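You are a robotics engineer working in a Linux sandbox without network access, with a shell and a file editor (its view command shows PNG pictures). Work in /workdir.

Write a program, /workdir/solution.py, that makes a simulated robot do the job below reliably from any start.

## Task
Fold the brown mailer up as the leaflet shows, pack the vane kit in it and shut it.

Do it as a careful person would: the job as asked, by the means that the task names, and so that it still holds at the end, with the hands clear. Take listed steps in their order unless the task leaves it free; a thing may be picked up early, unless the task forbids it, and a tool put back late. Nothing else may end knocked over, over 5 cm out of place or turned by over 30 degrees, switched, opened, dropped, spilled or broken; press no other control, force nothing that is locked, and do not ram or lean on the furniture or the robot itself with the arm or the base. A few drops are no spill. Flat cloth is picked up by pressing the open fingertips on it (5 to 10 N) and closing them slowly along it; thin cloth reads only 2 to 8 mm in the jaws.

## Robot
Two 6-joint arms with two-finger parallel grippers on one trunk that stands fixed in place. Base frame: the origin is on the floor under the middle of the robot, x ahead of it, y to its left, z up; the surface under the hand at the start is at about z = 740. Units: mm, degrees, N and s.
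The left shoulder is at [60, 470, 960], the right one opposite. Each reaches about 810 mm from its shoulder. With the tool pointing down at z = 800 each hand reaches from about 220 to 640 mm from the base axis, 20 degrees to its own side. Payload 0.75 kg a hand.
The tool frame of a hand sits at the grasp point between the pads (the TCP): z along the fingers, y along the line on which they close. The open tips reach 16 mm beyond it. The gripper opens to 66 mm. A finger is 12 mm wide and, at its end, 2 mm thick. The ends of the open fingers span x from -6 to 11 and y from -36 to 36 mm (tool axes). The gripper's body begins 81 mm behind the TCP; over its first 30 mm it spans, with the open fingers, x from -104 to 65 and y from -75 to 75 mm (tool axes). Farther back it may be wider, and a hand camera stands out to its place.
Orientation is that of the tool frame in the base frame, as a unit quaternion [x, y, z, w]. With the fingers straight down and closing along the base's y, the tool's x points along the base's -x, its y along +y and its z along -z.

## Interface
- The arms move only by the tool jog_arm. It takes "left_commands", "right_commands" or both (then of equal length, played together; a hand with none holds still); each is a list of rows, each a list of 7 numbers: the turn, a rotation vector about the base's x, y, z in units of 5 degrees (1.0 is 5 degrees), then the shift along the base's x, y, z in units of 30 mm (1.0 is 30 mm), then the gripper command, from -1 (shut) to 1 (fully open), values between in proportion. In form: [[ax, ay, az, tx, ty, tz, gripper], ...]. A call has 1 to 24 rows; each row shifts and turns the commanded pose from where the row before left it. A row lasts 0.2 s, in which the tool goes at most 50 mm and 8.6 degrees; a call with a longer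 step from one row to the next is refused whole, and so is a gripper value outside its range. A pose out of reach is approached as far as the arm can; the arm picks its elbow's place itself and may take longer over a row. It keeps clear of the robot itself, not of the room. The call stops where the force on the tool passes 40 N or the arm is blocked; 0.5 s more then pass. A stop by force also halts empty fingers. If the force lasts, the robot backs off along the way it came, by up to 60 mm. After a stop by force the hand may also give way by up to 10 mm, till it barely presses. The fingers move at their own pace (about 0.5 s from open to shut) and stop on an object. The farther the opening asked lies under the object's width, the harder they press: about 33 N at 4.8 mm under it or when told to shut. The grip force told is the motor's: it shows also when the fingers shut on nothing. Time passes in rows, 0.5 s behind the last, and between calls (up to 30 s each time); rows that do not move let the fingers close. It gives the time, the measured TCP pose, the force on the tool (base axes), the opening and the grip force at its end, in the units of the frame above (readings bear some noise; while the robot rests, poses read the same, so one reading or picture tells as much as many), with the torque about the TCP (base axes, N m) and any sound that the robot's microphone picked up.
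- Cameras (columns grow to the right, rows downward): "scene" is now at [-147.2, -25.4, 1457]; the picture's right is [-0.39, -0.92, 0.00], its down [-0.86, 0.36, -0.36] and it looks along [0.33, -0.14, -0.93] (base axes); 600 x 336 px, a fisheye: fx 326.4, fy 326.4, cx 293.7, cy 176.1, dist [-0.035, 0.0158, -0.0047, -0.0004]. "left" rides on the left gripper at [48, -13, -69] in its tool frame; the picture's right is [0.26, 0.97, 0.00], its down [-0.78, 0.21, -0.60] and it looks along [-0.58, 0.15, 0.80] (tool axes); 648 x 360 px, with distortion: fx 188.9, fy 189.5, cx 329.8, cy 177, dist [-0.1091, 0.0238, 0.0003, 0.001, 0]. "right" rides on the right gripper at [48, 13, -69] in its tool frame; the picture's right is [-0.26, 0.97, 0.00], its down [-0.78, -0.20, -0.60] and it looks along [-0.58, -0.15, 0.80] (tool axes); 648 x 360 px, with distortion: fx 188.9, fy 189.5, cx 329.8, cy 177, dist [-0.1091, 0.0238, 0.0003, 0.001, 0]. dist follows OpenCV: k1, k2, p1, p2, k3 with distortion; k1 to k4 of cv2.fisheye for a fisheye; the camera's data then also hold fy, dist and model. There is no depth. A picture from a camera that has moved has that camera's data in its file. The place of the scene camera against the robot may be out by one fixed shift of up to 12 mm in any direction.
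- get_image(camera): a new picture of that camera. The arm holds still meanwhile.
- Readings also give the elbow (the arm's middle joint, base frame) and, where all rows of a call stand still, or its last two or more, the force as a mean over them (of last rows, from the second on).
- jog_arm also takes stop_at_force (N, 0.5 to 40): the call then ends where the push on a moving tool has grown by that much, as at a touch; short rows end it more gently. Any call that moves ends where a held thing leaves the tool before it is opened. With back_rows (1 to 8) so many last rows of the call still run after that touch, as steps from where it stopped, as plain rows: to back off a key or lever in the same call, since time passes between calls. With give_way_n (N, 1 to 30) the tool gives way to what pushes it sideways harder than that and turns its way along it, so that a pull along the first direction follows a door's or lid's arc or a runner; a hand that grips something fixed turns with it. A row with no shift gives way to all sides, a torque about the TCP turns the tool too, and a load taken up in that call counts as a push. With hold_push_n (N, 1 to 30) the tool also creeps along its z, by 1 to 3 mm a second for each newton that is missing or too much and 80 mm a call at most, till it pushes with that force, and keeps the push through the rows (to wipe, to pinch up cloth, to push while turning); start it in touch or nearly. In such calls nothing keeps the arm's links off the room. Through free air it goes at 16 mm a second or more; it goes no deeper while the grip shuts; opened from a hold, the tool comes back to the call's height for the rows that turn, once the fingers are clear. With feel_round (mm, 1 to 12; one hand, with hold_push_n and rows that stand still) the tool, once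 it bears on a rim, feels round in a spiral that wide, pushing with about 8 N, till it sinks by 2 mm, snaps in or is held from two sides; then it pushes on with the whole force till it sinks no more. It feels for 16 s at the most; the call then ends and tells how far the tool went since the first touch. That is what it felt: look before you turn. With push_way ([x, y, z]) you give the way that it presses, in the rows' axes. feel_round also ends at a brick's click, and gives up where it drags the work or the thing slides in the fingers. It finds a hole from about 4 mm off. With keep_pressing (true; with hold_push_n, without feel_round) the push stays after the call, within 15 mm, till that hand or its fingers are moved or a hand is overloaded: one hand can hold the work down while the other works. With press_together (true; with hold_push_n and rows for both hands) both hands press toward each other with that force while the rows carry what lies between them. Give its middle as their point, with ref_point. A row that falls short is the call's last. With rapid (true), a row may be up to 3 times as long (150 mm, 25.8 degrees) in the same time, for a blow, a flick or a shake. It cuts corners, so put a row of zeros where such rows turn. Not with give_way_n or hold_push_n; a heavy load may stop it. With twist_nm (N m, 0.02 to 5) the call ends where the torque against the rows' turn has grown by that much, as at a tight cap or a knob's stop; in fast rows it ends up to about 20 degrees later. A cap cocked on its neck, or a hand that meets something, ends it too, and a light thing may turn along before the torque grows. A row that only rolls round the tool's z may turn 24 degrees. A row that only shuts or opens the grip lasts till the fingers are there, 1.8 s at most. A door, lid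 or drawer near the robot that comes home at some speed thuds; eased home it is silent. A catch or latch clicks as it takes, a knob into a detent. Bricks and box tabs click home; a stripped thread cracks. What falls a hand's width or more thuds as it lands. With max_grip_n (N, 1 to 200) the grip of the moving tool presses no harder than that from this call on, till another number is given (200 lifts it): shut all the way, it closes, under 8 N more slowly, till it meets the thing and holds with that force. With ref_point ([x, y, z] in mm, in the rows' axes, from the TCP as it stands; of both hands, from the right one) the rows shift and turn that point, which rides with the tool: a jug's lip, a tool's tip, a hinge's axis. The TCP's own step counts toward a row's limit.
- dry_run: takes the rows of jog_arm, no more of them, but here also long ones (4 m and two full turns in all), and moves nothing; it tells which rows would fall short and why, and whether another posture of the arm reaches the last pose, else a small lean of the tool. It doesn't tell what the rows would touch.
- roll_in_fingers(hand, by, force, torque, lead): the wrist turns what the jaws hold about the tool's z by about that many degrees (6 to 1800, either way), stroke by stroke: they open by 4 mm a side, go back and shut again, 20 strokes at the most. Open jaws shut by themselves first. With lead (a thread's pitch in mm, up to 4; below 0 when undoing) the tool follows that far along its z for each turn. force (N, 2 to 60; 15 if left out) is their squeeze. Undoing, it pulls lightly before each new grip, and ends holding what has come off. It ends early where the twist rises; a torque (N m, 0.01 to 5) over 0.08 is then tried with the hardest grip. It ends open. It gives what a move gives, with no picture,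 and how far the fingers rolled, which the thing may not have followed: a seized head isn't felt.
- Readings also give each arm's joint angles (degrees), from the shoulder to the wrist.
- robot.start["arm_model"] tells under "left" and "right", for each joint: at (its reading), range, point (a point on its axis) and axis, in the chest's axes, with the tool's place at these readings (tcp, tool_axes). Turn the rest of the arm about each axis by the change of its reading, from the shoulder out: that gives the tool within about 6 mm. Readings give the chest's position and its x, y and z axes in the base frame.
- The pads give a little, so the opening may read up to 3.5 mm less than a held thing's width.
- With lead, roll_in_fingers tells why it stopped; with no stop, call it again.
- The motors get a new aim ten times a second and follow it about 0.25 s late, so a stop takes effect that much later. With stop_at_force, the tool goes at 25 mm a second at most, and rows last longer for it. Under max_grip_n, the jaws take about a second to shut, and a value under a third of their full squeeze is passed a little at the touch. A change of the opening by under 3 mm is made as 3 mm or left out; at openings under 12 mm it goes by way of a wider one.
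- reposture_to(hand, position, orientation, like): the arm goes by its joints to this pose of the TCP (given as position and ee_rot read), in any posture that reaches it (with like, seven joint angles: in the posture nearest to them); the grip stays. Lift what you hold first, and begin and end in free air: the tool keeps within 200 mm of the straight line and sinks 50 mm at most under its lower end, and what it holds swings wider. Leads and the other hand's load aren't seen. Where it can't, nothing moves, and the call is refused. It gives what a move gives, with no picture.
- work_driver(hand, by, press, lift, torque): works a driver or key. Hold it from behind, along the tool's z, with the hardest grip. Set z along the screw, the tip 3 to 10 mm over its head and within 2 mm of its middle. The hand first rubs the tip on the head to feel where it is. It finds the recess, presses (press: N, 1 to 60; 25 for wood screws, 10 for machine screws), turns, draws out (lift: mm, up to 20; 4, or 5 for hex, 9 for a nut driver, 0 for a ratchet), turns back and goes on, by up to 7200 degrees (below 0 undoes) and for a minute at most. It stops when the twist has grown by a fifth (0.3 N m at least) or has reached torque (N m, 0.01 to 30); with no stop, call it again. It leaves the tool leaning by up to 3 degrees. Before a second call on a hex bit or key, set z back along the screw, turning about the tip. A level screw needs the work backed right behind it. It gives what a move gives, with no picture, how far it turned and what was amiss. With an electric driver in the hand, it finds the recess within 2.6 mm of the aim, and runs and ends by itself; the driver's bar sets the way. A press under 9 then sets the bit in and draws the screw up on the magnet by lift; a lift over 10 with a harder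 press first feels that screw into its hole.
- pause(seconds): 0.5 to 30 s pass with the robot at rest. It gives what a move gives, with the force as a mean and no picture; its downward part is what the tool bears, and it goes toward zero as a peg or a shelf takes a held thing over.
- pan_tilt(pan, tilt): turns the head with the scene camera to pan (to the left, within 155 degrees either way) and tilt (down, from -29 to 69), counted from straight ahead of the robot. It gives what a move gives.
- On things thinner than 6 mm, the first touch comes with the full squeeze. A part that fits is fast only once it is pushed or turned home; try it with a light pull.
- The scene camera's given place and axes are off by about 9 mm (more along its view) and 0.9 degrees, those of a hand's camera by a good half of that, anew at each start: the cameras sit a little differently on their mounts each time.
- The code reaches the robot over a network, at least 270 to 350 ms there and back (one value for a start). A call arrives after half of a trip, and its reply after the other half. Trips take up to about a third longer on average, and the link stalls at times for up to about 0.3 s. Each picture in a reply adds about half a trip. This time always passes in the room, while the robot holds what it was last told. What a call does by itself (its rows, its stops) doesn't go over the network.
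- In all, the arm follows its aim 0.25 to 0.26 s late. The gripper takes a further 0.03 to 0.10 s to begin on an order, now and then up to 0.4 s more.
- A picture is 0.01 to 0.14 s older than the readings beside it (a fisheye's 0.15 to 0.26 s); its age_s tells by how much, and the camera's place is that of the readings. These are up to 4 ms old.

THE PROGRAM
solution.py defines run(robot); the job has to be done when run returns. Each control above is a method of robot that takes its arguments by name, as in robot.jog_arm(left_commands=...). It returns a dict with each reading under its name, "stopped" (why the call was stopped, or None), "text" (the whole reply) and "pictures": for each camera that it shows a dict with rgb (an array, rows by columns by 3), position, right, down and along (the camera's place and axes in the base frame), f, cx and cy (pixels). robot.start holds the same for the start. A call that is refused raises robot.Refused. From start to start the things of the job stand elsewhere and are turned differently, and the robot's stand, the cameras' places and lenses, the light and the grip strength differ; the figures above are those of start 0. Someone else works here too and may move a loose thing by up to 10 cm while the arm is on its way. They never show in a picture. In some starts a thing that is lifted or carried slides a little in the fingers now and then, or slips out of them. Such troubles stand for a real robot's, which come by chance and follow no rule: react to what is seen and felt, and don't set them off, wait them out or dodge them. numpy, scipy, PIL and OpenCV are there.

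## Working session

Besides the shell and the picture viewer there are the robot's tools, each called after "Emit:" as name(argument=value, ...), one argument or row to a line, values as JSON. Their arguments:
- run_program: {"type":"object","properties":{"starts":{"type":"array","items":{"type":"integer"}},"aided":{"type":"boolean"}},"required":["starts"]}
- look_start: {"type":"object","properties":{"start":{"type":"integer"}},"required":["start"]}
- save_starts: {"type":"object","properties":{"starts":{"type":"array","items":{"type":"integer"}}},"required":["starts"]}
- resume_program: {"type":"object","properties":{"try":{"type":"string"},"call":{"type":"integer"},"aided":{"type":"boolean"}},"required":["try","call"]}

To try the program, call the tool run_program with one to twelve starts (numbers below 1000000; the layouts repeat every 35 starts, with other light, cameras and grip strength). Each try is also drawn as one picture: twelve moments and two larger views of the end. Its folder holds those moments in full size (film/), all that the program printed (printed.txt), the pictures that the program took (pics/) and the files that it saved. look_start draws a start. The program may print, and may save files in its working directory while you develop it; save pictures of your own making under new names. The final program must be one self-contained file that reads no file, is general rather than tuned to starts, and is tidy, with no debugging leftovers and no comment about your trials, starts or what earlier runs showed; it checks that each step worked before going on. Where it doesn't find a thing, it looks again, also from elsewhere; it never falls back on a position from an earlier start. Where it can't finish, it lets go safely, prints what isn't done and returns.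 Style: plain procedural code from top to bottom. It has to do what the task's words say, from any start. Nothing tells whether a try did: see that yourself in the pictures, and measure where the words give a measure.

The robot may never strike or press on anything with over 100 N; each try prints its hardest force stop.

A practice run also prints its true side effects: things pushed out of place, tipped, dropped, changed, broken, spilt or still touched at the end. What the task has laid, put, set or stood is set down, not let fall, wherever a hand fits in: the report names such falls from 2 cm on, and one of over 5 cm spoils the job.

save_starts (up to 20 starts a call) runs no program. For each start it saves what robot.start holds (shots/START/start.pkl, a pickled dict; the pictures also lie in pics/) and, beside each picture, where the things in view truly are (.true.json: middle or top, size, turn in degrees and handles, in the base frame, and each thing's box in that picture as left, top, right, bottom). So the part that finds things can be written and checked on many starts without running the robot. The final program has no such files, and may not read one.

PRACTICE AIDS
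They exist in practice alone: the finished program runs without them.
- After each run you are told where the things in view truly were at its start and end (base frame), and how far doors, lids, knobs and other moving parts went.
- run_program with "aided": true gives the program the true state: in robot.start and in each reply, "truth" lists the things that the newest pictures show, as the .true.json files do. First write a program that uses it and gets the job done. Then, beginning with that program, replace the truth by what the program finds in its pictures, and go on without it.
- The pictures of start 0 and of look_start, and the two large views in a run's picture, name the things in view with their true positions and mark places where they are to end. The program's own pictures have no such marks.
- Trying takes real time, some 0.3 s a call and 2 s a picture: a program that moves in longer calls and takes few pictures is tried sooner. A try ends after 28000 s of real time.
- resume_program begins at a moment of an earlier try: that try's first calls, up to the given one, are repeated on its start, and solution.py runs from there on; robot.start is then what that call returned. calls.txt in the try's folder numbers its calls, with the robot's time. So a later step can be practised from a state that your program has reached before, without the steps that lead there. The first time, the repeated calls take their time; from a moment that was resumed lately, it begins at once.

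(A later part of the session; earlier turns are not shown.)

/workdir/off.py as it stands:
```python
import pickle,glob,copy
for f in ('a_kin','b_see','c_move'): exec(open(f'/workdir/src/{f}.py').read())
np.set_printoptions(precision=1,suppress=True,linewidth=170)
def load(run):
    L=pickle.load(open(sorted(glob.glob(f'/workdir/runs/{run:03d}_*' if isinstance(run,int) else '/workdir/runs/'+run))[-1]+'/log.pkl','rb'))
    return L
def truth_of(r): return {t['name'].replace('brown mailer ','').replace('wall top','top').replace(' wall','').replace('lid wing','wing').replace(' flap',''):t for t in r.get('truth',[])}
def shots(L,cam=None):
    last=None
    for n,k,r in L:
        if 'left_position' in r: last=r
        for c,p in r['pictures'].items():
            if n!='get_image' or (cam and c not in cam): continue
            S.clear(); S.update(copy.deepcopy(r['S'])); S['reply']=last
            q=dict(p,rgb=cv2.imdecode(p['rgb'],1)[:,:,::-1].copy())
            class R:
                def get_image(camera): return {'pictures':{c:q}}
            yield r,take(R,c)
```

Emit:
run_program(
  starts=[73,38,58,64,63,59,62,48],
  aided=true,
)

```text
start 73: the program ran to its end; ended at 887 s after 427 calls; force stops 0; side effects: none; picture: runs/082_start73/film.png
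truly, at the start (base frame, mm): brown mailer middle [278.0, -43.0, 741.0], turned 29.0 degrees; vane kit middle [269.0, -213.0, 753.0], turned -155.0 degrees; brown mailer inside top [276.0, -40.0, 743.0], turned 29.0 degrees; brown mailer back wall middle [240.0, 26.0, 741.0], turned to -0.0 degrees (shut 90.0, open 0.0); brown mailer right back ear middle [334.0, 77.0, 741.0], turned to 0.0 degrees (shut 90.0, open 0.0); brown mailer right outer wall middle [379.0, 13.0, 741.0], turned to -0.0 degrees (shut 90.0, open 0.0); brown mailer right wall top middle [405.0, 27.0, 741.0], turned to 0.0 degrees (shut 90.0, open 0.0); brown mailer left front ear middle [222.0, -164.0, 741.0], turned to -0.0 degrees (shut 90.0, open 0.0); brown mailer lid middle [202.0, 93.0, 741.0], turned to -0.0 degrees (shut 90.0, open 0.0); brown mailer front wall middle [317.0, -112.0, 741.0], turned to 0.0 degrees (shut 90.0, open 0.0); brown mailer right lid wing middle [285.0, 141.0, 741.0], turned to 0.0 degrees (shut 90.0, open 0.0); brown mailer right front ear middle [410.0, -59.0, 741.0], turned to -0.0 degrees (shut 90.0, open 0.0); brown mailer right inner wall middle [430.0, 42.0, 741.0], turned to 0.0 degrees (shut 90.0, open 0.0); brown mailer left outer wall middle [178.0, -100.0, 741.0], turned to -0.0 degrees (shut 90.0, open 0.0); brown mailer tuck flap middle [166.0, 157.0, 741.0], turned to -0.0 degrees (shut 90.0, open 0.0)
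truly, at the end (base frame, mm): brown mailer middle [376.0, -3.0, 741.0], turned -90.0 degrees; vane kit middle [469.0, -330.0, 753.0], turned -177.0 degrees; brown mailer inside top [380.0, -3.0, 743.0], turned -90.0 degrees; brown mailer right lid wing middle [427.0, -100.0, 846.0], turned to -1.3 degrees (shut 90.0, open 0.0); brown mailer left lid wing middle [427.0, 93.0, 846.0], turned to 0.4 degrees (shut 90.0, open 0.0); brown mailer right wall top middle [375.0, -125.0, 787.0], turned to 19.4 degrees (shut 90.0, open 0.0); brown mailer right inner wall middle [375.0, -104.0, 803.0], turned to 77.3 degrees (shut 90.0, open 0.0); brown mailer left wall top middle [376.0, 82.0, 795.0], turned to 86.5 degrees (shut 90.0, open 0.0); brown mailer right outer wall middle [375.0, -108.0, 763.0], turned to 51.9 degrees (shut 90.0, open 0.0); brown mailer right front ear middle [346.0, -88.0, 766.0], turned to 89.0 degrees (shut 90.0, open 0.0); brown mailer left outer wall middle [376.0, 85.0, 768.0], turned to 89.5 degrees (shut 90.0, open 0.0); brown mailer left inner wall middle [376.0, 78.0, 769.0], turned to 92.7 degrees (shut 90.0, open 0.0); brown mailer right back ear middle [405.0, -89.0, 766.0], turned to 88.8 degrees (shut 90.0, open 0.0); brown mailer tuck flap middle [425.0, -3.0, 919.0], turned to 0.3 degrees (shut 90.0, open 0.0); brown mailer lid middle [427.0, -3.0, 845.0], turned to -0.2 degrees (shut 90.0, open 0.0); brown mailer front wall middle [324.0, -3.0, 768.0], turned to 90.4 degrees (shut 90.0, open 0.0)
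truly, parts that move: brown mailer back wall turns from 90 (shut) to 0 (open) degrees: -0 at the start, -0.1 to 144.7 on the way, 91.2 at the end; brown mailer right back ear turns from 90 (shut) to 0 (open) degrees: 0 at the start, -22 to 172 on the way, 88.8 at the end; brown mailer right outer wall turns from 90 (shut) to 0 (open) degrees: -0 at the start, -0.1 to 90.6 on the way, 51.9 at the end; brown mailer right wall top turns from 90 (shut) to 0 (open) degrees: 0 at the start, -30.2 to 99.4 on the way, 19.4 at the end; brown mailer left front ear turns from 90 (shut) to 0 (open) degrees: -0 at the start, -25.8 to 172 on the way, 89.4 at the end; brown mailer lid turns from 90 (shut) to 0 (open) degrees: -0 at the start, -8.4 to 6.3 on the way, -0.2 at the end; brown mailer front wall turns from 90 (shut) to 0 (open) degrees: 0 at the start, 0 to 147.3 on the way, 90.4 at the end; brown mailer right lid wing turns from 90 (shut) to 0 (open) degrees: 0 at the start, -11.6 to 3.8 on the way, -1.3 at the end
[219] mode 2 est 84.8 back=85 M382,-5,-93,0
[294] roll_side: the left side wall has sprung open
[359] roll_side: the right side wall has sprung open
[396] roll_side: the right side wall has sprung open
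[425] roll_side: the right side wall has sprung open
TROUBLE the right side wall has sprung open

start 38: the program ran to its end; ended at 916 s after 422 calls; force stops 0; side effects: none; picture: runs/082_start38/film.png
truly, at the start (base frame, mm): brown mailer middle [278.0, -43.0, 741.0], turned 29.0 degrees; vane kit middle [269.0, -212.0, 753.0], turned -155.0 degrees; brown mailer inside top [276.0, -40.0, 743.0], turned 29.0 degrees; brown mailer right outer wall middle [379.0, 13.0, 741.0], turned to -0.0 degrees (shut 90.0, open 0.0); brown mailer right wall top middle [405.0, 27.0, 741.0], turned to 0.0 degrees (shut 90.0, open 0.0); brown mailer right back ear middle [334.0, 77.0, 741.0], turned to 0.0 degrees (shut 90.0, open 0.0); brown mailer right inner wall middle [430.0, 42.0, 741.0], turned to 0.0 degrees (shut 90.0, open 0.0); brown mailer right front ear middle [410.0, -58.0, 741.0], turned to -0.0 degrees (shut 90.0, open 0.0); brown mailer back wall middle [240.0, 26.0, 741.0], turned to -0.0 degrees (shut 90.0, open 0.0); brown mailer right lid wing middle [285.0, 141.0, 741.0], turned to 0.0 degrees (shut 90.0, open 0.0); brown mailer front wall middle [317.0, -112.0, 741.0], turned to 0.0 degrees (shut 90.0, open 0.0); brown mailer lid middle [202.0, 93.0, 741.0], turned to -0.0 degrees (shut 90.0, open 0.0); brown mailer tuck flap middle [166.0, 157.0, 741.0], turned to -0.0 degrees (shut 90.0, open 0.0); brown mailer left front ear middle [222.0, -164.0, 741.0], turned to -0.0 degrees (shut 90.0, open 0.0); parts bin middle [780.0, -460.0, 802.0], turned -88.0 degrees; leaflet middle [734.0, -7.0, 873.0], turned -98.0 degrees
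truly, at the end (base frame, mm): brown mailer middle [579.0, -365.0, 741.0], turned -81.0 degrees; vane kit middle [471.0, -333.0, 753.0], turned 174.0 degrees; brown mailer inside top [583.0, -365.0, 743.0], turned -81.0 degrees; brown mailer front wall middle [528.0, -373.0, 768.0], turned to 91.4 degrees (shut 90.0, open 0.0); brown mailer left wall top middle [566.0, -281.0, 795.0], turned to 86.2 degrees (shut 90.0, open 0.0); brown mailer tuck flap middle [631.0, -357.0, 919.0], turned to 0.3 degrees (shut 90.0, open 0.0); brown mailer left lid wing middle [616.0, -262.0, 846.0], turned to 1.3 degrees (shut 90.0, open 0.0); brown mailer left inner wall middle [567.0, -285.0, 769.0], turned to 93.0 degrees (shut 90.0, open 0.0); brown mailer left outer wall middle [566.0, -278.0, 768.0], turned to 89.5 degrees (shut 90.0, open 0.0); brown mailer lid middle [631.0, -357.0, 845.0], turned to -1.0 degrees (shut 90.0, open 0.0); brown mailer right front ear middle [564.0, -454.0, 766.0], turned to 89.4 degrees (shut 90.0, open 0.0); brown mailer right inner wall middle [598.0, -485.0, 802.0], turned to 74.1 degrees (shut 90.0, open 0.0); brown mailer right lid wing middle [646.0, -452.0, 846.0], turned to -0.6 degrees (shut 90.0, open 0.0); brown mailer back wall middle [631.0, -357.0, 768.0], turned to 90.7 degrees (shut 90.0, open 0.0); brown mailer right outer wall middle [596.0, -473.0, 758.0], turned to 39.0 degrees (shut 90.0, open 0.0); brown mailer right wall top middle [599.0, -496.0, 777.0], turned to 7.7 degrees (shut 90.0, open 0.0)
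truly, parts that move: brown mailer right outer wall turns from 90 (shut) to 0 (open) degrees: -0 at the start, -0.1 to 90.5 on the way, 39 at the end; brown mailer right wall top turns from 90 (shut) to 0 (open) degrees: 0 at the start, -11.4 to 98.7 on the way, 7.7 at the end; brown mailer right back ear turns from 90 (shut) to 0 (open) degrees: 0 at the start, -22.5 to 172 on the way, 87.5 at the end; brown mailer right inner wall turns from 90 (shut) to 0 (open) degrees: 0 at the start, 0 to 129.6 on the way, 74.1 at the end; brown mailer right front ear turns from 90 (shut) to 0 (open) degrees: -0 at the start, -35.7 to 172 on the way, 89.4 at the end; brown mailer back wall turns from 90 (shut) to 0 (open) degrees: -0 at the start, -0.1 to 145.5 on the way, 90.7 at the end; brown mailer right lid wing turns from 90 (shut) to 0 (open) degrees: 0 at the start, -12 to 1 on the way, -0.6 at the end; brown mailer front wall turns from 90 (shut) to 0 (open) degrees: 0 at the start, 0 to 150.3 on the way, 91.4 at the end
[211] mode 2 est 85.6 back=85 M382,-9,-91,0
[285] roll_side: the left side wall has sprung open
[348] roll_side: the right side wall has sprung open
[380] roll_side: the right arm finds no way to its next posture
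[400] seat_tabs: there is nothing under the fingers
[411] seat_tabs: there is nothing under the fingers
TROUBLE there is nothing under the fingers

start 58: the program ran to its end; ended at 806 s after 368 calls; force stops 0; side effects: none; picture: runs/082_start58/film.png
truly, at the start (base frame, mm): brown mailer middle [338.0, 181.0, 741.0], turned -100.0 degrees; vane kit middle [308.0, -68.0, 753.0], turned 72.0 degrees; brown mailer inside top [342.0, 181.0, 743.0], turned -100.0 degrees; brown mailer left back ear middle [433.0, 273.0, 741.0], turned to 0.0 degrees (shut 90.0, open 0.0); brown mailer left inner wall middle [369.0, 353.0, 741.0], turned to 0.0 degrees (shut 90.0, open 0.0); brown mailer left wall top middle [363.0, 324.0, 741.0], turned to 0.0 degrees (shut 90.0, open 0.0); brown mailer left outer wall middle [358.0, 294.0, 741.0], turned to -0.0 degrees (shut 90.0, open 0.0); brown mailer left lid wing middle [509.0, 248.0, 741.0], turned to 0.0 degrees (shut 90.0, open 0.0); brown mailer left front ear middle [280.0, 301.0, 741.0], turned to -0.0 degrees (shut 90.0, open 0.0); brown mailer right inner wall middle [307.0, 10.0, 741.0], turned to 0.0 degrees (shut 90.0, open 0.0); brown mailer back wall middle [416.0, 167.0, 741.0], turned to -0.0 degrees (shut 90.0, open 0.0); brown mailer right wall top middle [312.0, 39.0, 741.0], turned to 0.0 degrees (shut 90.0, open 0.0); brown mailer right outer wall middle [317.0, 68.0, 741.0], turned to -0.0 degrees (shut 90.0, open 0.0); brown mailer lid middle [492.0, 153.0, 741.0], turned to -0.0 degrees (shut 90.0, open 0.0); brown mailer right front ear middle [242.0, 89.0, 741.0], turned to -0.0 degrees (shut 90.0, open 0.0); brown mailer right back ear middle [395.0, 61.0, 741.0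], turned to 0.0 degrees (shut 90.0, open 0.0)
truly, at the end (base frame, mm): brown mailer middle [382.0, -2.0, 741.0], turned -90.0 degrees; vane kit middle [473.0, -335.0, 753.0], turned 32.0 degrees; brown mailer inside top [386.0, -2.0, 743.0], turned -90.0 degrees; brown mailer right wall top middle [383.0, -88.0, 795.0], turned to 87.0 degrees (shut 90.0, open 0.0); brown mailer right lid wing middle [437.0, -98.0, 846.0], turned to -0.6 degrees (shut 90.0, open 0.0); brown mailer right inner wall middle [383.0, -84.0, 769.0], turned to 92.5 degrees (shut 90.0, open 0.0); brown mailer right outer wall middle [383.0, -91.0, 768.0], turned to 89.5 degrees (shut 90.0, open 0.0); brown mailer right front ear middle [353.0, -87.0, 767.0], turned to 89.4 degrees (shut 90.0, open 0.0); brown mailer right back ear middle [413.0, -87.0, 767.0], turned to 89.4 degrees (shut 90.0, open 0.0); brown mailer lid middle [436.0, -2.0, 845.0], turned to -0.2 degrees (shut 90.0, open 0.0); brown mailer front wall middle [330.0, -2.0, 768.0], turned to 90.0 degrees (shut 90.0, open 0.0); brown mailer tuck flap middle [437.0, -2.0, 919.0], turned to 0.3 degrees (shut 90.0, open 0.0); brown mailer back wall middle [435.0, -2.0, 768.0], turned to 89.4 degrees (shut 90.0, open 0.0); brown mailer left wall top middle [382.0, 83.0, 795.0], turned to 86.2 degrees (shut 90.0, open 0.0); brown mailer left inner wall middle [382.0, 79.0, 769.0], turned to 93.0 degrees (shut 90.0, open 0.0); brown mailer left outer wall middle [382.0, 86.0, 768.0], turned to 89.5 degrees (shut 90.0, open 0.0)
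truly, parts that move: brown mailer left back ear turns from 90 (shut) to 0 (open) degrees: 0 at the start, -22.8 to 172 on the way, 89.4 at the end; brown mailer left inner wall turns from 90 (shut) to 0 (open) degrees: 0 at the start, 0 to 109.6 on the way, 93 at the end; brown mailer left wall top turns from 90 (shut) to 0 (open) degrees: 0 at the start, -0.3 to 95.5 on the way, 86.2 at the end; brown mailer left outer wall turns from 90 (shut) to 0 (open) degrees: -0 at the start, -0.1 to 90.5 on the way, 89.5 at the end; brown mailer left lid wing turns from 90 (shut) to 0 (open) degrees: 0 at the start, 0 to 1.1 on the way, 0.8 at the end; brown mailer left front ear turns from 90 (shut) to 0 (open) degrees: -0 at the start, -32.8 to 172 on the way, 89.4 at the end; brown mailer right inner wall turns from 90 (shut) to 0 (open) degrees: 0 at the start, 0 to 108.7 on the way, 92.5 at the end; brown mailer back wall turns from 90 (shut) to 0 (open) degrees: -0 at the start, -0 to 144.6 on the way, 89.4 at the end
[190] mode 2 est 85.2 back=85 M385,-3,-92,0
[266] roll_side: the left side wall has sprung open
[332] roll_side: the right side wall has sprung open
sides ok

start 64: the program ran to its end; ended at 682 s after 317 calls; force stops 0; side effects: none; picture: runs/082_start64/film.png
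truly, at the start (base frame, mm): brown mailer middle [321.0, 88.0, 741.0], turned -60.0 degrees; vane kit middle [394.0, -233.0, 753.0], turned 32.0 degrees; brown mailer inside top [324.0, 90.0, 743.0], turned -60.0 degrees; brown mailer right inner wall middle [407.0, -63.0, 741.0], turned to 0.0 degrees (shut 90.0, open 0.0); brown mailer right wall top middle [392.0, -38.0, 741.0], turned to 0.0 degrees (shut 90.0, open 0.0); brown mailer right front ear middle [306.0, -44.0, 741.0], turned to -0.0 degrees (shut 90.0, open 0.0); brown mailer right outer wall middle [378.0, -12.0, 741.0], turned to -0.0 degrees (shut 90.0, open 0.0); brown mailer right back ear middle [441.0, 33.0, 741.0], turned to 0.0 degrees (shut 90.0, open 0.0); brown mailer left outer wall middle [264.0, 188.0, 741.0], turned to -0.0 degrees (shut 90.0, open 0.0); brown mailer left back ear middle [335.0, 220.0, 741.0], turned to 0.0 degrees (shut 90.0, open 0.0); brown mailer left wall top middle [249.0, 214.0, 741.0], turned to 0.0 degrees (shut 90.0, open 0.0); brown mailer back wall middle [389.0, 127.0, 741.0], turned to -0.0 degrees (shut 90.0, open 0.0); brown mailer left inner wall middle [234.0, 239.0, 741.0], turned to 0.0 degrees (shut 90.0, open 0.0); brown mailer left front ear middle [200.0, 143.0, 741.0], turned to -0.0 degrees (shut 90.0, open 0.0); brown mailer left lid wing middle [410.0, 249.0, 741.0], turned to 0.0 degrees (shut 90.0, open 0.0); brown mailer front wall middle [252.0, 49.0, 741.0], turned to 0.0 degrees (shut 90.0, open 0.0)
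truly, at the end (base frame, mm): brown mailer middle [379.0, -6.0, 741.0], turned -93.0 degrees; vane kit middle [463.0, -334.0, 753.0], turned 16.0 degrees; brown mailer inside top [383.0, -6.0, 743.0], turned -93.0 degrees; brown mailer right wall top middle [375.0, -91.0, 795.0], turned to 86.9 degrees (shut 90.0, open 0.0); brown mailer right lid wing middle [428.0, -105.0, 846.0], turned to 0.3 degrees (shut 90.0, open 0.0); brown mailer right inner wall middle [375.0, -87.0, 769.0], turned to 92.3 degrees (shut 90.0, open 0.0); brown mailer right outer wall middle [375.0, -94.0, 768.0], turned to 89.5 degrees (shut 90.0, open 0.0); brown mailer right front ear middle [346.0, -90.0, 766.0], turned to 89.5 degrees (shut 90.0, open 0.0); brown mailer right back ear middle [405.0, -92.0, 767.0], turned to 89.4 degrees (shut 90.0, open 0.0); brown mailer lid middle [433.0, -9.0, 845.0], turned to 0.3 degrees (shut 90.0, open 0.0); brown mailer front wall middle [327.0, -3.0, 768.0], turned to 90.6 degrees (shut 90.0, open 0.0); brown mailer tuck flap middle [433.0, -9.0, 919.0], turned to 0.3 degrees (shut 90.0, open 0.0); brown mailer back wall middle [432.0, -9.0, 768.0], turned to 89.4 degrees (shut 90.0, open 0.0); brown mailer left wall top middle [384.0, 79.0, 795.0], turned to 85.5 degrees (shut 90.0, open 0.0); brown mailer left inner wall middle [383.0, 75.0, 769.0], turned to 93.7 degrees (shut 90.0, open 0.0); brown mailer left outer wall middle [384.0, 82.0, 768.0], turned to 89.5 degrees (shut 90.0, open 0.0)
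truly, parts that move: brown mailer right inner wall turns from 90 (shut) to 0 (open) degrees: 0 at the start, 0 to 107.7 on the way, 92.3 at the end; brown mailer right wall top turns from 90 (shut) to 0 (open) degrees: 0 at the start, -0.2 to 99.3 on the way, 86.9 at the end; brown mailer right front ear turns from 90 (shut) to 0 (open) degrees: -0 at the start, -35.5 to 172 on the way, 89.5 at the end; brown mailer right outer wall turns from 90 (shut) to 0 (open) degrees: -0 at the start, -0.1 to 90.5 on the way, 89.5 at the end; brown mailer right back ear turns from 90 (shut) to 0 (open) degrees: 0 at the start, -7.2 to 172 on the way, 89.4 at the end; brown mailer left outer wall turns from 90 (shut) to 0 (open) degrees: -0 at the start, -0.1 to 90.3 on the way, 89.5 at the end; brown mailer left back ear turns from 90 (shut) to 0 (open) degrees: 0 at the start, -7.2 to 172 on the way, 89.4 at the end; brown mailer left wall top turns from 90 (shut) to 0 (open) degrees: 0 at the start, -0.2 to 86.4 on the way, 85.5 at the end
[190] mode 1 est 81.8 back=81 M377,-14,-92,0
sides ok

start 63: the program ran to its end; ended at 701 s after 323 calls; force stops 0; side effects: none; picture: runs/082_start63/film.png
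truly, at the start (base frame, mm): brown mailer middle [302.0, 135.0, 741.0], turned -94.0 degrees; vane kit middle [419.0, -75.0, 753.0], turned 5.0 degrees; brown mailer inside top [306.0, 135.0, 743.0], turned -94.0 degrees; brown mailer right back ear middle [371.0, 21.0, 741.0], turned to 0.0 degrees (shut 90.0, open 0.0); brown mailer right wall top middle [291.0, -10.0, 741.0], turned to 0.0 degrees (shut 90.0, open 0.0); brown mailer right inner wall middle [289.0, -39.0, 741.0], turned to 0.0 degrees (shut 90.0, open 0.0); brown mailer right outer wall middle [293.0, 20.0, 741.0], turned to -0.0 degrees (shut 90.0, open 0.0); brown mailer right lid wing middle [452.0, 27.0, 741.0], turned to 0.0 degrees (shut 90.0, open 0.0); brown mailer left back ear middle [388.0, 236.0, 741.0], turned to 0.0 degrees (shut 90.0, open 0.0); brown mailer left lid wing middle [467.0, 219.0, 741.0], turned to 0.0 degrees (shut 90.0, open 0.0); brown mailer right front ear middle [217.0, 33.0, 741.0], turned to -0.0 degrees (shut 90.0, open 0.0); brown mailer back wall middle [381.0, 129.0, 741.0], turned to -0.0 degrees (shut 90.0, open 0.0); brown mailer left inner wall middle [316.0, 309.0, 741.0], turned to 0.0 degrees (shut 90.0, open 0.0); brown mailer left wall top middle [313.0, 279.0, 741.0], turned to 0.0 degrees (shut 90.0, open 0.0); brown mailer left outer wall middle [311.0, 250.0, 741.0], turned to -0.0 degrees (shut 90.0, open 0.0); brown mailer lid middle [458.0, 123.0, 741.0], turned to -0.0 degrees (shut 90.0, open 0.0)
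truly, at the end (base frame, mm): brown mailer middle [374.0, 3.0, 741.0], turned -89.0 degrees; vane kit middle [466.0, -333.0, 753.0], turned -23.0 degrees; brown mailer inside top [378.0, 3.0, 743.0], turned -89.0 degrees; brown mailer left wall top middle [373.0, 124.0, 787.0], turned to 34.7 degrees (shut 90.0, open 0.0); brown mailer left lid wing middle [446.0, 100.0, 844.0], turned to 0.8 degrees (shut 90.0, open 0.0); brown mailer right inner wall middle [377.0, -171.0, 742.0], turned to -0.0 degrees (shut 90.0, open 0.0); brown mailer left inner wall middle [373.0, 100.0, 800.0], turned to 71.5 degrees (shut 90.0, open 0.0); brown mailer right lid wing middle [448.0, -93.0, 844.0], turned to 1.1 degrees (shut 90.0, open 0.0); brown mailer right wall top middle [376.0, -142.0, 742.0], turned to 0.2 degrees (shut 90.0, open 0.0); brown mailer left outer wall middle [373.0, 107.0, 763.0], turned to 52.0 degrees (shut 90.0, open 0.0); brown mailer right front ear middle [345.0, -82.0, 767.0], turned to 91.1 degrees (shut 90.0, open 0.0); brown mailer right outer wall middle [376.0, -112.0, 742.0], turned to 0.3 degrees (shut 90.0, open 0.0); brown mailer tuck flap middle [462.0, 4.0, 916.0], turned to 0.2 degrees (shut 90.0, open 0.0); brown mailer lid middle [447.0, 4.0, 843.0], turned to -0.2 degrees (shut 90.0, open 0.0); brown mailer front wall middle [321.0, 2.0, 768.0], turned to 88.6 degrees (shut 90.0, open 0.0); brown mailer back wall middle [432.0, 3.0, 768.0], turned to 78.8 degrees (shut 90.0, open 0.0)
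truly, parts that move: brown mailer right back ear turns from 90 (shut) to 0 (open) degrees: 0 at the start, -2.7 to 172 on the way, 91 at the end; brown mailer right wall top turns from 90 (shut) to 0 (open) degrees: 0 at the start, 0 to 0.4 on the way, 0.2 at the end; brown mailer right inner wall turns from 90 (shut) to 0 (open) degrees: 0 at the start, 0 to 0 on the way, -0 at the end; brown mailer right outer wall turns from 90 (shut) to 0 (open) degrees: -0 at the start, -0 to 9 on the way, 0.3 at the end; brown mailer right lid wing turns from 90 (shut) to 0 (open) degrees: 0 at the start, -5.6 to 4.2 on the way, 1.1 at the end; brown mailer left back ear turns from 90 (shut) to 0 (open) degrees: 0 at the start, -2.7 to 172 on the way, 85.5 at the end; brown mailer left lid wing turns from 90 (shut) to 0 (open) degrees: 0 at the start, 0 to 1.4 on the way, 0.8 at the end; brown mailer right front ear turns from 90 (shut) to 0 (open) degrees: -0 at the start, -27.7 to 172 on the way, 91.1 at the end
[187] mode 0 est 79.4 back=79 M367,-6,-95,0
[267] roll_side: the left side wall has sprung open
[273] roll_side: something is in the way of the left hand
[321] roll_side: the left side wall has sprung open
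TROUBLE the left side wall has sprung open

start 59: the program ran to its end; ended at 808 s after 371 calls; force stops 0; side effects: none; picture: runs/082_start59/film.png
truly, at the start (base frame, mm): brown mailer middle [365.0, 245.0, 741.0], turned -30.0 degrees; vane kit middle [270.0, 43.0, 753.0], turned -26.0 degrees; brown mailer inside top [367.0, 248.0, 743.0], turned -30.0 degrees; brown mailer front wall middle [326.0, 177.0, 741.0], turned to 0.0 degrees (shut 90.0, open 0.0); brown mailer right front ear middle [421.0, 124.0, 741.0], turned to -0.0 degrees (shut 90.0, open 0.0); brown mailer left back ear middle [310.0, 366.0, 741.0], turned to 0.0 degrees (shut 90.0, open 0.0); brown mailer left outer wall middle [265.0, 302.0, 741.0], turned to -0.0 degrees (shut 90.0, open 0.0); brown mailer left wall top middle [240.0, 317.0, 741.0], turned to 0.0 degrees (shut 90.0, open 0.0); brown mailer left inner wall middle [214.0, 331.0, 741.0], turned to 0.0 degrees (shut 90.0, open 0.0); brown mailer left lid wing middle [360.0, 429.0, 741.0], turned to 0.0 degrees (shut 90.0, open 0.0); brown mailer back wall middle [405.0, 314.0, 741.0], turned to -0.0 degrees (shut 90.0, open 0.0); brown mailer left front ear middle [233.0, 231.0, 741.0], turned to -0.0 degrees (shut 90.0, open 0.0); brown mailer lid middle [443.0, 381.0, 741.0], turned to -0.0 degrees (shut 90.0, open 0.0); brown mailer right outer wall middle [465.0, 188.0, 741.0], turned to -0.0 degrees (shut 90.0, open 0.0); brown mailer right inner wall middle [517.0, 159.0, 741.0], turned to 0.0 degrees (shut 90.0, open 0.0); brown mailer tuck flap middle [479.0, 445.0, 741.0], turned to -0.0 degrees (shut 90.0, open 0.0)
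truly, at the end (base frame, mm): brown mailer middle [377.0, 6.0, 741.0], turned -89.0 degrees; vane kit middle [468.0, -325.0, 753.0], turned -68.0 degrees; brown mailer inside top [381.0, 6.0, 743.0], turned -89.0 degrees; brown mailer right wall top middle [380.0, -79.0, 795.0], turned to 87.2 degrees (shut 90.0, open 0.0); brown mailer right lid wing middle [434.0, -88.0, 846.0], turned to -0.9 degrees (shut 90.0, open 0.0); brown mailer right inner wall middle [379.0, -76.0, 769.0], turned to 93.2 degrees (shut 90.0, open 0.0); brown mailer right front ear middle [350.0, -79.0, 766.0], turned to 89.5 degrees (shut 90.0, open 0.0); brown mailer right outer wall middle [380.0, -82.0, 768.0], turned to 89.5 degrees (shut 90.0, open 0.0); brown mailer right back ear middle [409.0, -78.0, 767.0], turned to 89.4 degrees (shut 90.0, open 0.0); brown mailer lid middle [431.0, 8.0, 845.0], turned to -0.0 degrees (shut 90.0, open 0.0); brown mailer front wall middle [325.0, 5.0, 768.0], turned to 90.4 degrees (shut 90.0, open 0.0); brown mailer tuck flap middle [432.0, 8.0, 919.0], turned to 0.3 degrees (shut 90.0, open 0.0); brown mailer back wall middle [430.0, 8.0, 768.0], turned to 89.4 degrees (shut 90.0, open 0.0); brown mailer left wall top middle [375.0, 92.0, 795.0], turned to 86.7 degrees (shut 90.0, open 0.0); brown mailer left inner wall middle [375.0, 88.0, 769.0], turned to 92.5 degrees (shut 90.0, open 0.0); brown mailer left outer wall middle [375.0, 95.0, 768.0], turned to 89.5 degrees (shut 90.0, open 0.0)
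truly, parts that move: brown mailer front wall turns from 90 (shut) to 0 (open) degrees: 0 at the start, 0 to 150.6 on the way, 90.4 at the end; brown mailer right front ear turns from 90 (shut) to 0 (open) degrees: -0 at the start, -36.9 to 172 on the way, 89.5 at the end; brown mailer left back ear turns from 90 (shut) to 0 (open) degrees: 0 at the start, -23.2 to 172 on the way, 89.4 at the end; brown mailer left outer wall turns from 90 (shut) to 0 (open) degrees: -0 at the start, -0.1 to 90.5 on the way, 89.5 at the end; brown mailer left wall top turns from 90 (shut) to 0 (open) degrees: 0 at the start, -0.2 to 94.3 on the way, 86.7 at the end; brown mailer left inner wall turns from 90 (shut) to 0 (open) degrees: 0 at the start, 0 to 109.4 on the way, 92.5 at the end; brown mailer left lid wing turns from 90 (shut) to 0 (open) degrees: 0 at the start, 0 to 0.8 on the way, 0.6 at the end; brown mailer back wall turns from 90 (shut) to 0 (open) degrees: -0 at the start, -0 to 144.7 on the way, 89.4 at the end
[195] mode 2 est 84.9 back=85 M381,-2,-91,0
[271] roll_side: the left side wall has sprung open
[334] roll_side: the right side wall has sprung open
sides ok

start 62: the program ran to its end; ended at 607 s after 287 calls; force stops 0; side effects: none; picture: runs/082_start62/film.png
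truly, at the start (base frame, mm): brown mailer middle [343.0, 104.0, 741.0], turned -82.0 degrees; vane kit middle [409.0, -174.0, 753.0], turned -66.0 degrees; brown mailer inside top [347.0, 105.0, 743.0], turned -82.0 degrees; brown mailer right inner wall middle [367.0, -69.0, 741.0], turned to 0.0 degrees (shut 90.0, open 0.0); brown mailer right wall top middle [363.0, -40.0, 741.0], turned to 0.0 degrees (shut 90.0, open 0.0); brown mailer right outer wall middle [359.0, -10.0, 741.0], turned to -0.0 degrees (shut 90.0, open 0.0); brown mailer right front ear middle [281.0, -13.0, 741.0], turned to -0.0 degrees (shut 90.0, open 0.0); brown mailer left outer wall middle [327.0, 218.0, 741.0], turned to -0.0 degrees (shut 90.0, open 0.0); brown mailer front wall middle [265.0, 93.0, 741.0], turned to 0.0 degrees (shut 90.0, open 0.0); brown mailer back wall middle [421.0, 115.0, 741.0], turned to -0.0 degrees (shut 90.0, open 0.0); brown mailer left front ear middle [251.0, 200.0, 741.0], turned to -0.0 degrees (shut 90.0, open 0.0); brown mailer right back ear middle [435.0, 8.0, 741.0], turned to 0.0 degrees (shut 90.0, open 0.0); brown mailer left wall top middle [323.0, 247.0, 741.0], turned to 0.0 degrees (shut 90.0, open 0.0); brown mailer left back ear middle [405.0, 221.0, 741.0], turned to 0.0 degrees (shut 90.0, open 0.0); brown mailer left inner wall middle [319.0, 276.0, 741.0], turned to 0.0 degrees (shut 90.0, open 0.0); brown mailer lid middle [498.0, 126.0, 741.0], turned to -0.0 degrees (shut 90.0, open 0.0)
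truly, at the end (base frame, mm): brown mailer middle [386.0, 11.0, 741.0], turned -91.0 degrees; vane kit middle [467.0, -337.0, 753.0], turned -80.0 degrees; brown mailer inside top [390.0, 11.0, 743.0], turned -91.0 degrees; brown mailer left wall top middle [389.0, 132.0, 787.0], turned to 37.6 degrees (shut 90.0, open 0.0); brown mailer left lid wing middle [458.0, 105.0, 845.0], turned to 1.2 degrees (shut 90.0, open 0.0); brown mailer left inner wall middle [388.0, 109.0, 801.0], turned to 65.1 degrees (shut 90.0, open 0.0); brown mailer right inner wall middle [382.0, -163.0, 742.0], turned to -0.0 degrees (shut 90.0, open 0.0); brown mailer right lid wing middle [453.0, -87.0, 845.0], turned to 1.0 degrees (shut 90.0, open 0.0); brown mailer left outer wall middle [388.0, 116.0, 762.0], turned to 51.5 degrees (shut 90.0, open 0.0); brown mailer left front ear middle [358.0, 96.0, 767.0], turned to 89.4 degrees (shut 90.0, open 0.0); brown mailer right wall top middle [383.0, -134.0, 742.0], turned to 0.5 degrees (shut 90.0, open 0.0); brown mailer right front ear middle [354.0, -74.0, 767.0], turned to 89.7 degrees (shut 90.0, open 0.0); brown mailer right outer wall middle [383.0, -104.0, 742.0], turned to 0.0 degrees (shut 90.0, open 0.0); brown mailer right back ear middle [418.0, -74.0, 770.0], turned to 91.2 degrees (shut 90.0, open 0.0); brown mailer tuck flap middle [468.0, 9.0, 917.0], turned to 0.2 degrees (shut 90.0, open 0.0); brown mailer lid middle [456.0, 9.0, 844.0], turned to -0.2 degrees (shut 90.0, open 0.0)
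truly, parts that move: brown mailer right inner wall turns from 90 (shut) to 0 (open) degrees: 0 at the start, 0 to 0 on the way, -0 at the end; brown mailer right wall top turns from 90 (shut) to 0 (open) degrees: 0 at the start, 0 to 0.5 on the way, 0.5 at the end; brown mailer right outer wall turns from 90 (shut) to 0 (open) degrees: -0 at the start, -0 to 8.3 on the way, 0 at the end; brown mailer right front ear turns from 90 (shut) to 0 (open) degrees: -0 at the start, -27.8 to 172 on the way, 89.7 at the end; brown mailer left outer wall turns from 90 (shut) to 0 (open) degrees: -0 at the start, -0.1 to 90.4 on the way, 51.5 at the end; brown mailer front wall turns from 90 (shut) to 0 (open) degrees: 0 at the start, 0 to 148.3 on the way, 88.8 at the end; brown mailer back wall turns from 90 (shut) to 0 (open) degrees: -0 at the start, -0.1 to 137.9 on the way, 80.6 at the end; brown mailer left front ear turns from 90 (shut) to 0 (open) degrees: -0 at the start, -27.8 to 172 on the way, 89.4 at the end
[182] mode 1 est 80.8 back=80 M372,-10,-95,0
[262] roll_side: the left side wall has sprung open
[268] roll_side: something is in the way of the left hand
[279] roll_side: something is in the way of the left hand
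TROUBLE something is in the way of the left hand

start 48: the program ran to its end; ended at 727 s after 339 calls; force stops 0; side effects: none; picture: runs/082_start48/film.png
truly, at the start (base frame, mm): brown mailer middle [274.0, 233.0, 741.0], turned -73.0 degrees; vane kit middle [347.0, -29.0, 753.0], turned -75.0 degrees; brown mailer inside top [278.0, 234.0, 743.0], turned -73.0 degrees; brown mailer right inner wall middle [325.0, 66.0, 741.0], turned to 0.0 degrees (shut 90.0, open 0.0); brown mailer right wall top middle [317.0, 94.0, 741.0], turned to 0.0 degrees (shut 90.0, open 0.0); brown mailer right front ear middle [232.0, 107.0, 741.0], turned to -0.0 degrees (shut 90.0, open 0.0); brown mailer right outer wall middle [308.0, 123.0, 741.0], turned to -0.0 degrees (shut 90.0, open 0.0); brown mailer right back ear middle [380.0, 153.0, 741.0], turned to 0.0 degrees (shut 90.0, open 0.0); brown mailer left lid wing middle [397.0, 371.0, 741.0], turned to 0.0 degrees (shut 90.0, open 0.0); brown mailer front wall middle [199.0, 210.0, 741.0], turned to 0.0 degrees (shut 90.0, open 0.0); brown mailer left back ear middle [317.0, 359.0, 741.0], turned to 0.0 degrees (shut 90.0, open 0.0); brown mailer right lid wing middle [453.0, 187.0, 741.0], turned to 0.0 degrees (shut 90.0, open 0.0); brown mailer left inner wall middle [224.0, 400.0, 741.0], turned to 0.0 degrees (shut 90.0, open 0.0); brown mailer back wall middle [350.0, 256.0, 741.0], turned to -0.0 degrees (shut 90.0, open 0.0); brown mailer left wall top middle [232.0, 372.0, 741.0], turned to 0.0 degrees (shut 90.0, open 0.0); brown mailer left outer wall middle [241.0, 343.0, 741.0], turned to -0.0 degrees (shut 90.0, open 0.0)
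truly, at the end (base frame, mm): brown mailer middle [379.0, 1.0, 741.0], turned -89.0 degrees; vane kit middle [470.0, -331.0, 753.0], turned -109.0 degrees; brown mailer inside top [383.0, 1.0, 743.0], turned -89.0 degrees; brown mailer left wall top middle [377.0, 122.0, 787.0], turned to 37.4 degrees (shut 90.0, open 0.0); brown mailer left lid wing middle [447.0, 98.0, 845.0], turned to 0.7 degrees (shut 90.0, open 0.0); brown mailer right lid wing middle [449.0, -95.0, 845.0], turned to 0.5 degrees (shut 90.0, open 0.0); brown mailer right inner wall middle [380.0, -173.0, 742.0], turned to -0.0 degrees (shut 90.0, open 0.0); brown mailer left inner wall middle [378.0, 97.0, 799.0], turned to 71.2 degrees (shut 90.0, open 0.0); brown mailer right wall top middle [380.0, -144.0, 742.0], turned to 0.2 degrees (shut 90.0, open 0.0); brown mailer left outer wall middle [378.0, 105.0, 763.0], turned to 52.0 degrees (shut 90.0, open 0.0); brown mailer right front ear middle [349.0, -84.0, 767.0], turned to 90.1 degrees (shut 90.0, open 0.0); brown mailer right outer wall middle [380.0, -114.0, 742.0], turned to 0.6 degrees (shut 90.0, open 0.0); brown mailer tuck flap middle [460.0, 2.0, 917.0], turned to 0.2 degrees (shut 90.0, open 0.0); brown mailer lid middle [448.0, 1.0, 844.0], turned to -0.3 degrees (shut 90.0, open 0.0); brown mailer front wall middle [326.0, 0.0, 768.0], turned to 88.9 degrees (shut 90.0, open 0.0); brown mailer back wall middle [435.0, 1.0, 768.0], turned to 80.9 degrees (shut 90.0, open 0.0)
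truly, parts that move: brown mailer right inner wall turns from 90 (shut) to 0 (open) degrees: 0 at the start, 0 to 0 on the way, -0 at the end; brown mailer right wall top turns from 90 (shut) to 0 (open) degrees: 0 at the start, 0 to 0.3 on the way, 0.2 at the end; brown mailer right front ear turns from 90 (shut) to 0 (open) degrees: -0 at the start, -27.8 to 172 on the way, 90.1 at the end; brown mailer right outer wall turns from 90 (shut) to 0 (open) degrees: -0 at the start, -0 to 10 on the way, 0.6 at the end; brown mailer right back ear turns from 90 (shut) to 0 (open) degrees: 0 at the start, -6.7 to 172 on the way, 91 at the end; brown mailer left lid wing turns from 90 (shut) to 0 (open) degrees: 0 at the start, 0 to 0.9 on the way, 0.7 at the end; brown mailer front wall turns from 90 (shut) to 0 (open) degrees: 0 at the start, 0 to 148.4 on the way, 88.9 at the end; brown mailer left back ear turns from 90 (shut) to 0 (open) degrees: 0 at the start, -6.7 to 172 on the way, 85.6 at the end
[201] mode 1 est 80.8 back=80 M373,-12,-94,0
[281] roll_side: the left side wall has sprung open
[309] roll_side: the left side wall has sprung open
[337] roll_side: the left side wall has sprung open
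TROUBLE the left side wall has sprung open
```

```bash
cd /workdir && python3 sm.py 82_48 260 281 B,lo,lt,li,lbe | sed 's/ M[-0-9,/]* / /'; python3 sm.py 82_64 250 266 B,lo,lt,li,lbe | sed 's/ M[-0-9,/]* / /'
```

```text
== 082_start48
260 roll_side:10 raise_side:7 B78 lo0 lt-0 li0 l[-236 3 14] lag[-1 3 1] F[-1 -3 2] w0.0 r[43 -53 37] lag[0 0 0] F[-3 2 1] w1.6 
261 roll_side:10 raise_side:9 B78 lo0 lt-0 li0 lbe91 l[-184 1 13] lag[0 1 0] F[-3 -3 2] w0.0 
262 roll_side:10 raise_side:10 B78 lo0 lt-0 li0 lbe91 l[-184 3 17] lag[0 0 -2] F[1 4 -4] w0.0 
263 roll_side:10 raise_side:11 B78 lo31 lt10 li9 lbe91 l[-166 6 52] lag[-1 0 -4] F[1 4 -4] w0.0 r[38 -52 28] lag[1 2 -1] F[8 -3 15] w1.6 
264 roll_side:10 raise_side:12 B79 lo90 lt68 li33 lbe95 l[-69 12 45] lag[7 0 19] F[-3 -1 4] w48.4 
265 roll_side:10 raise_side:12 B79 lo88 lt67 li77 lbe89 l[-74 13 27] lag[2 0 1] F[-4 -1 2] w34.4 
266 roll_side:15 pinch_side:8 B79 lo88 lt68 li89 lbe89 l[-77 13 22] lag[2 0 2] F[-4 -1 4] w26.4 
267 pinch_side:9 bear_down:6 B80 lo88 lt68 li90 lbe89 l[-77 13 20] lag[2 0 0] F[-1 -1 3] w26.0 
268 roll_side:15 pinch_side:10 B80 lo90 lt68 li112 lbe90 l[-84 14 18] lag[1 1 -1] F[4 2 -1] w8.4 
269 roll_side:15 pinch_side:15 B81 lo90 lt67 li113 lbe90 l[-84 14 18] lag[1 1 0] F[4 1 2] w8.4 
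270 roll_side:15 pinch_side:16 B82 lo90 lt68 li112 lbe90 l[-85 11 14] lag[0 -2 -5] F[6 6 17] w8.8 
271 roll_side:15 pinch_side:15 B82 lo90 lt69 li111 lbe90 l[-87 9 6] lag[-1 -4 -7] F[-1 -2 1] w8.8 
272 roll_side:15 pinch_side:16 B82 lo90 lt69 li111 lbe90 l[-86 10 6] lag[-1 -3 -1] F[-11 -10 29] w8.8 
273 roll_side:15 pinch_side:17 B82 lo89 lt61 li102 lbe89 l[-84 14 6] lag[2 2 1] F[-4 -2 3] w34.4 
274 roll_side:15 pinch_side:18 B81 lo58 lt39 li68 lbe86 l[-85 12 71] lag[0 -1 -6] F[0 -1 -3] w34.4 
275 roll_side:16 let_go:1 B81 lo52 lt37 li66 lbe86 r[36 -51 28] lag[0 1 -2] F[2 0 1] w25.6 
276 roll_side:16 let_go:2 B81 lo52 lt37 li66 lbe86 r[69 -52 71] lag[-1 1 -2] F[-3 3 -2] w25.6 
277 survey:2 go_home:5 B81 lo52 lt37 li66 lbe86 l[-86 12 127] lag[-1 -1 -3] F[1 0 -4] w34.4 r[71 -51 129] lag[1 1 -1] F[1 -1 -3] w25.6 
278 go_home:6 travel:10 B81 li66 l[-352 103 304] lag[-1 -3 3] F[1 1 -2] w34.4 
279 travel:11 reposture:6 B81 li66 
280 go_home:6 travel:13 lo52 lt37 li66 lbe86 l[-309 -52 230] lag[0 -1 0] F[0 1 -1] w66.0 r[310 -48 234] lag[-1 -1 4] F[0 0 -4] w65.6 
281 roll_side:17 survey:6 lo52 lt37 li66 lbe86 scene est[381.6 2.2 -90.3] B82 lo50 lt52 li54 lbe91 0.77 0.94 TROUBLE the left side wall has sprung open
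== 082_start64
250 roll_side:10 raise_side:9 B80 lo0 lt-0 li0 lbe91 l[-185 2 13] lag[-1 2 0] F[-2 -4 1] w0.0 
251 roll_side:10 raise_side:10 B80 lo0 lt-0 li0 lbe91 l[-185 4 17] lag[-1 1 -2] F[1 3 -4] w0.0 
252 roll_side:10 raise_side:11 B80 lo30 lt11 li10 lbe91 l[-167 7 53] lag[-2 1 -3] F[0 4 -4] w0.0 r[37 -51 30] lag[2 1 1] F[9 -3 15] w1.9 
253 roll_side:10 raise_side:12 B80 lo90 lt70 li28 lbe93 l[-69 14 46] lag[7 2 20] F[-3 -1 5] w48.5 
254 roll_side:10 raise_side:12 B82 lo90 lt83 li57 lbe94 l[-73 13 30] lag[3 1 3] F[-2 -1 3] w34.2 
255 roll_side:15 pinch_side:8 B82 lo89 lt85 li69 lbe91 l[-76 14 24] lag[3 1 4] F[-3 -2 3] w27.1 
256 pinch_side:9 bear_down:6 B83 lo88 lt86 li69 lbe89 l[-76 13 21] lag[2 1 1] F[0 -1 3] w27.1 
257 roll_side:15 pinch_side:10 B82 lo90 lt70 li110 lbe90 l[-84 14 22] lag[1 2 3] F[4 3 1] w8.4 
258 roll_side:15 pinch_side:15 B82 lo90 lt70 li110 lbe90 l[-85 13 22] lag[0 0 0] F[2 1 -1] w8.6 
259 roll_side:15 pinch_side:16 B82 lo90 lt72 li108 lbe90 l[-86 13 21] lag[-1 0 -1] F[8 8 17] w8.8 
260 roll_side:15 pinch_side:15 B82 lo90 lt73 li107 lbe90 l[-86 10 17] lag[-1 -2 -3] F[0 -1 -2] w8.8 
261 roll_side:15 pinch_side:16 B82 lo90 lt78 li103 lbe89 l[-87 9 6] lag[-2 -4 -11] F[4 4 12] w9.2 
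262 roll_side:15 pinch_side:17 B82 lo90 lt77 li102 lbe90 l[-86 15 5] lag[-1 2 -1] F[-3 -2 2] w34.2 
263 roll_side:15 pinch_side:18 B82 lo90 lt77 li102 lbe90 l[-88 12 73] lag[-3 -1 -5] F[-1 -1 -3] w34.2 
264 roll_side:16 let_go:1 B82 lo90 lt77 li102 lbe90 r[34 -51 30] lag[-2 2 1] F[0 1 1] w25.8 
265 roll_side:16 let_go:2 B82 lo90 lt77 li102 lbe90 r[71 -53 70] lag[1 0 -3] F[-4 2 -3] w25.8 
266 survey:2 go_home:5 B82 lo90 lt77 li102 lbe90 l[-86 13 127] lag[-1 0 -3] F[-1 -1 -4] w34.2 r[71 -52 129] lag[1 1 -1] F[0 0 -4] w25.8 
```

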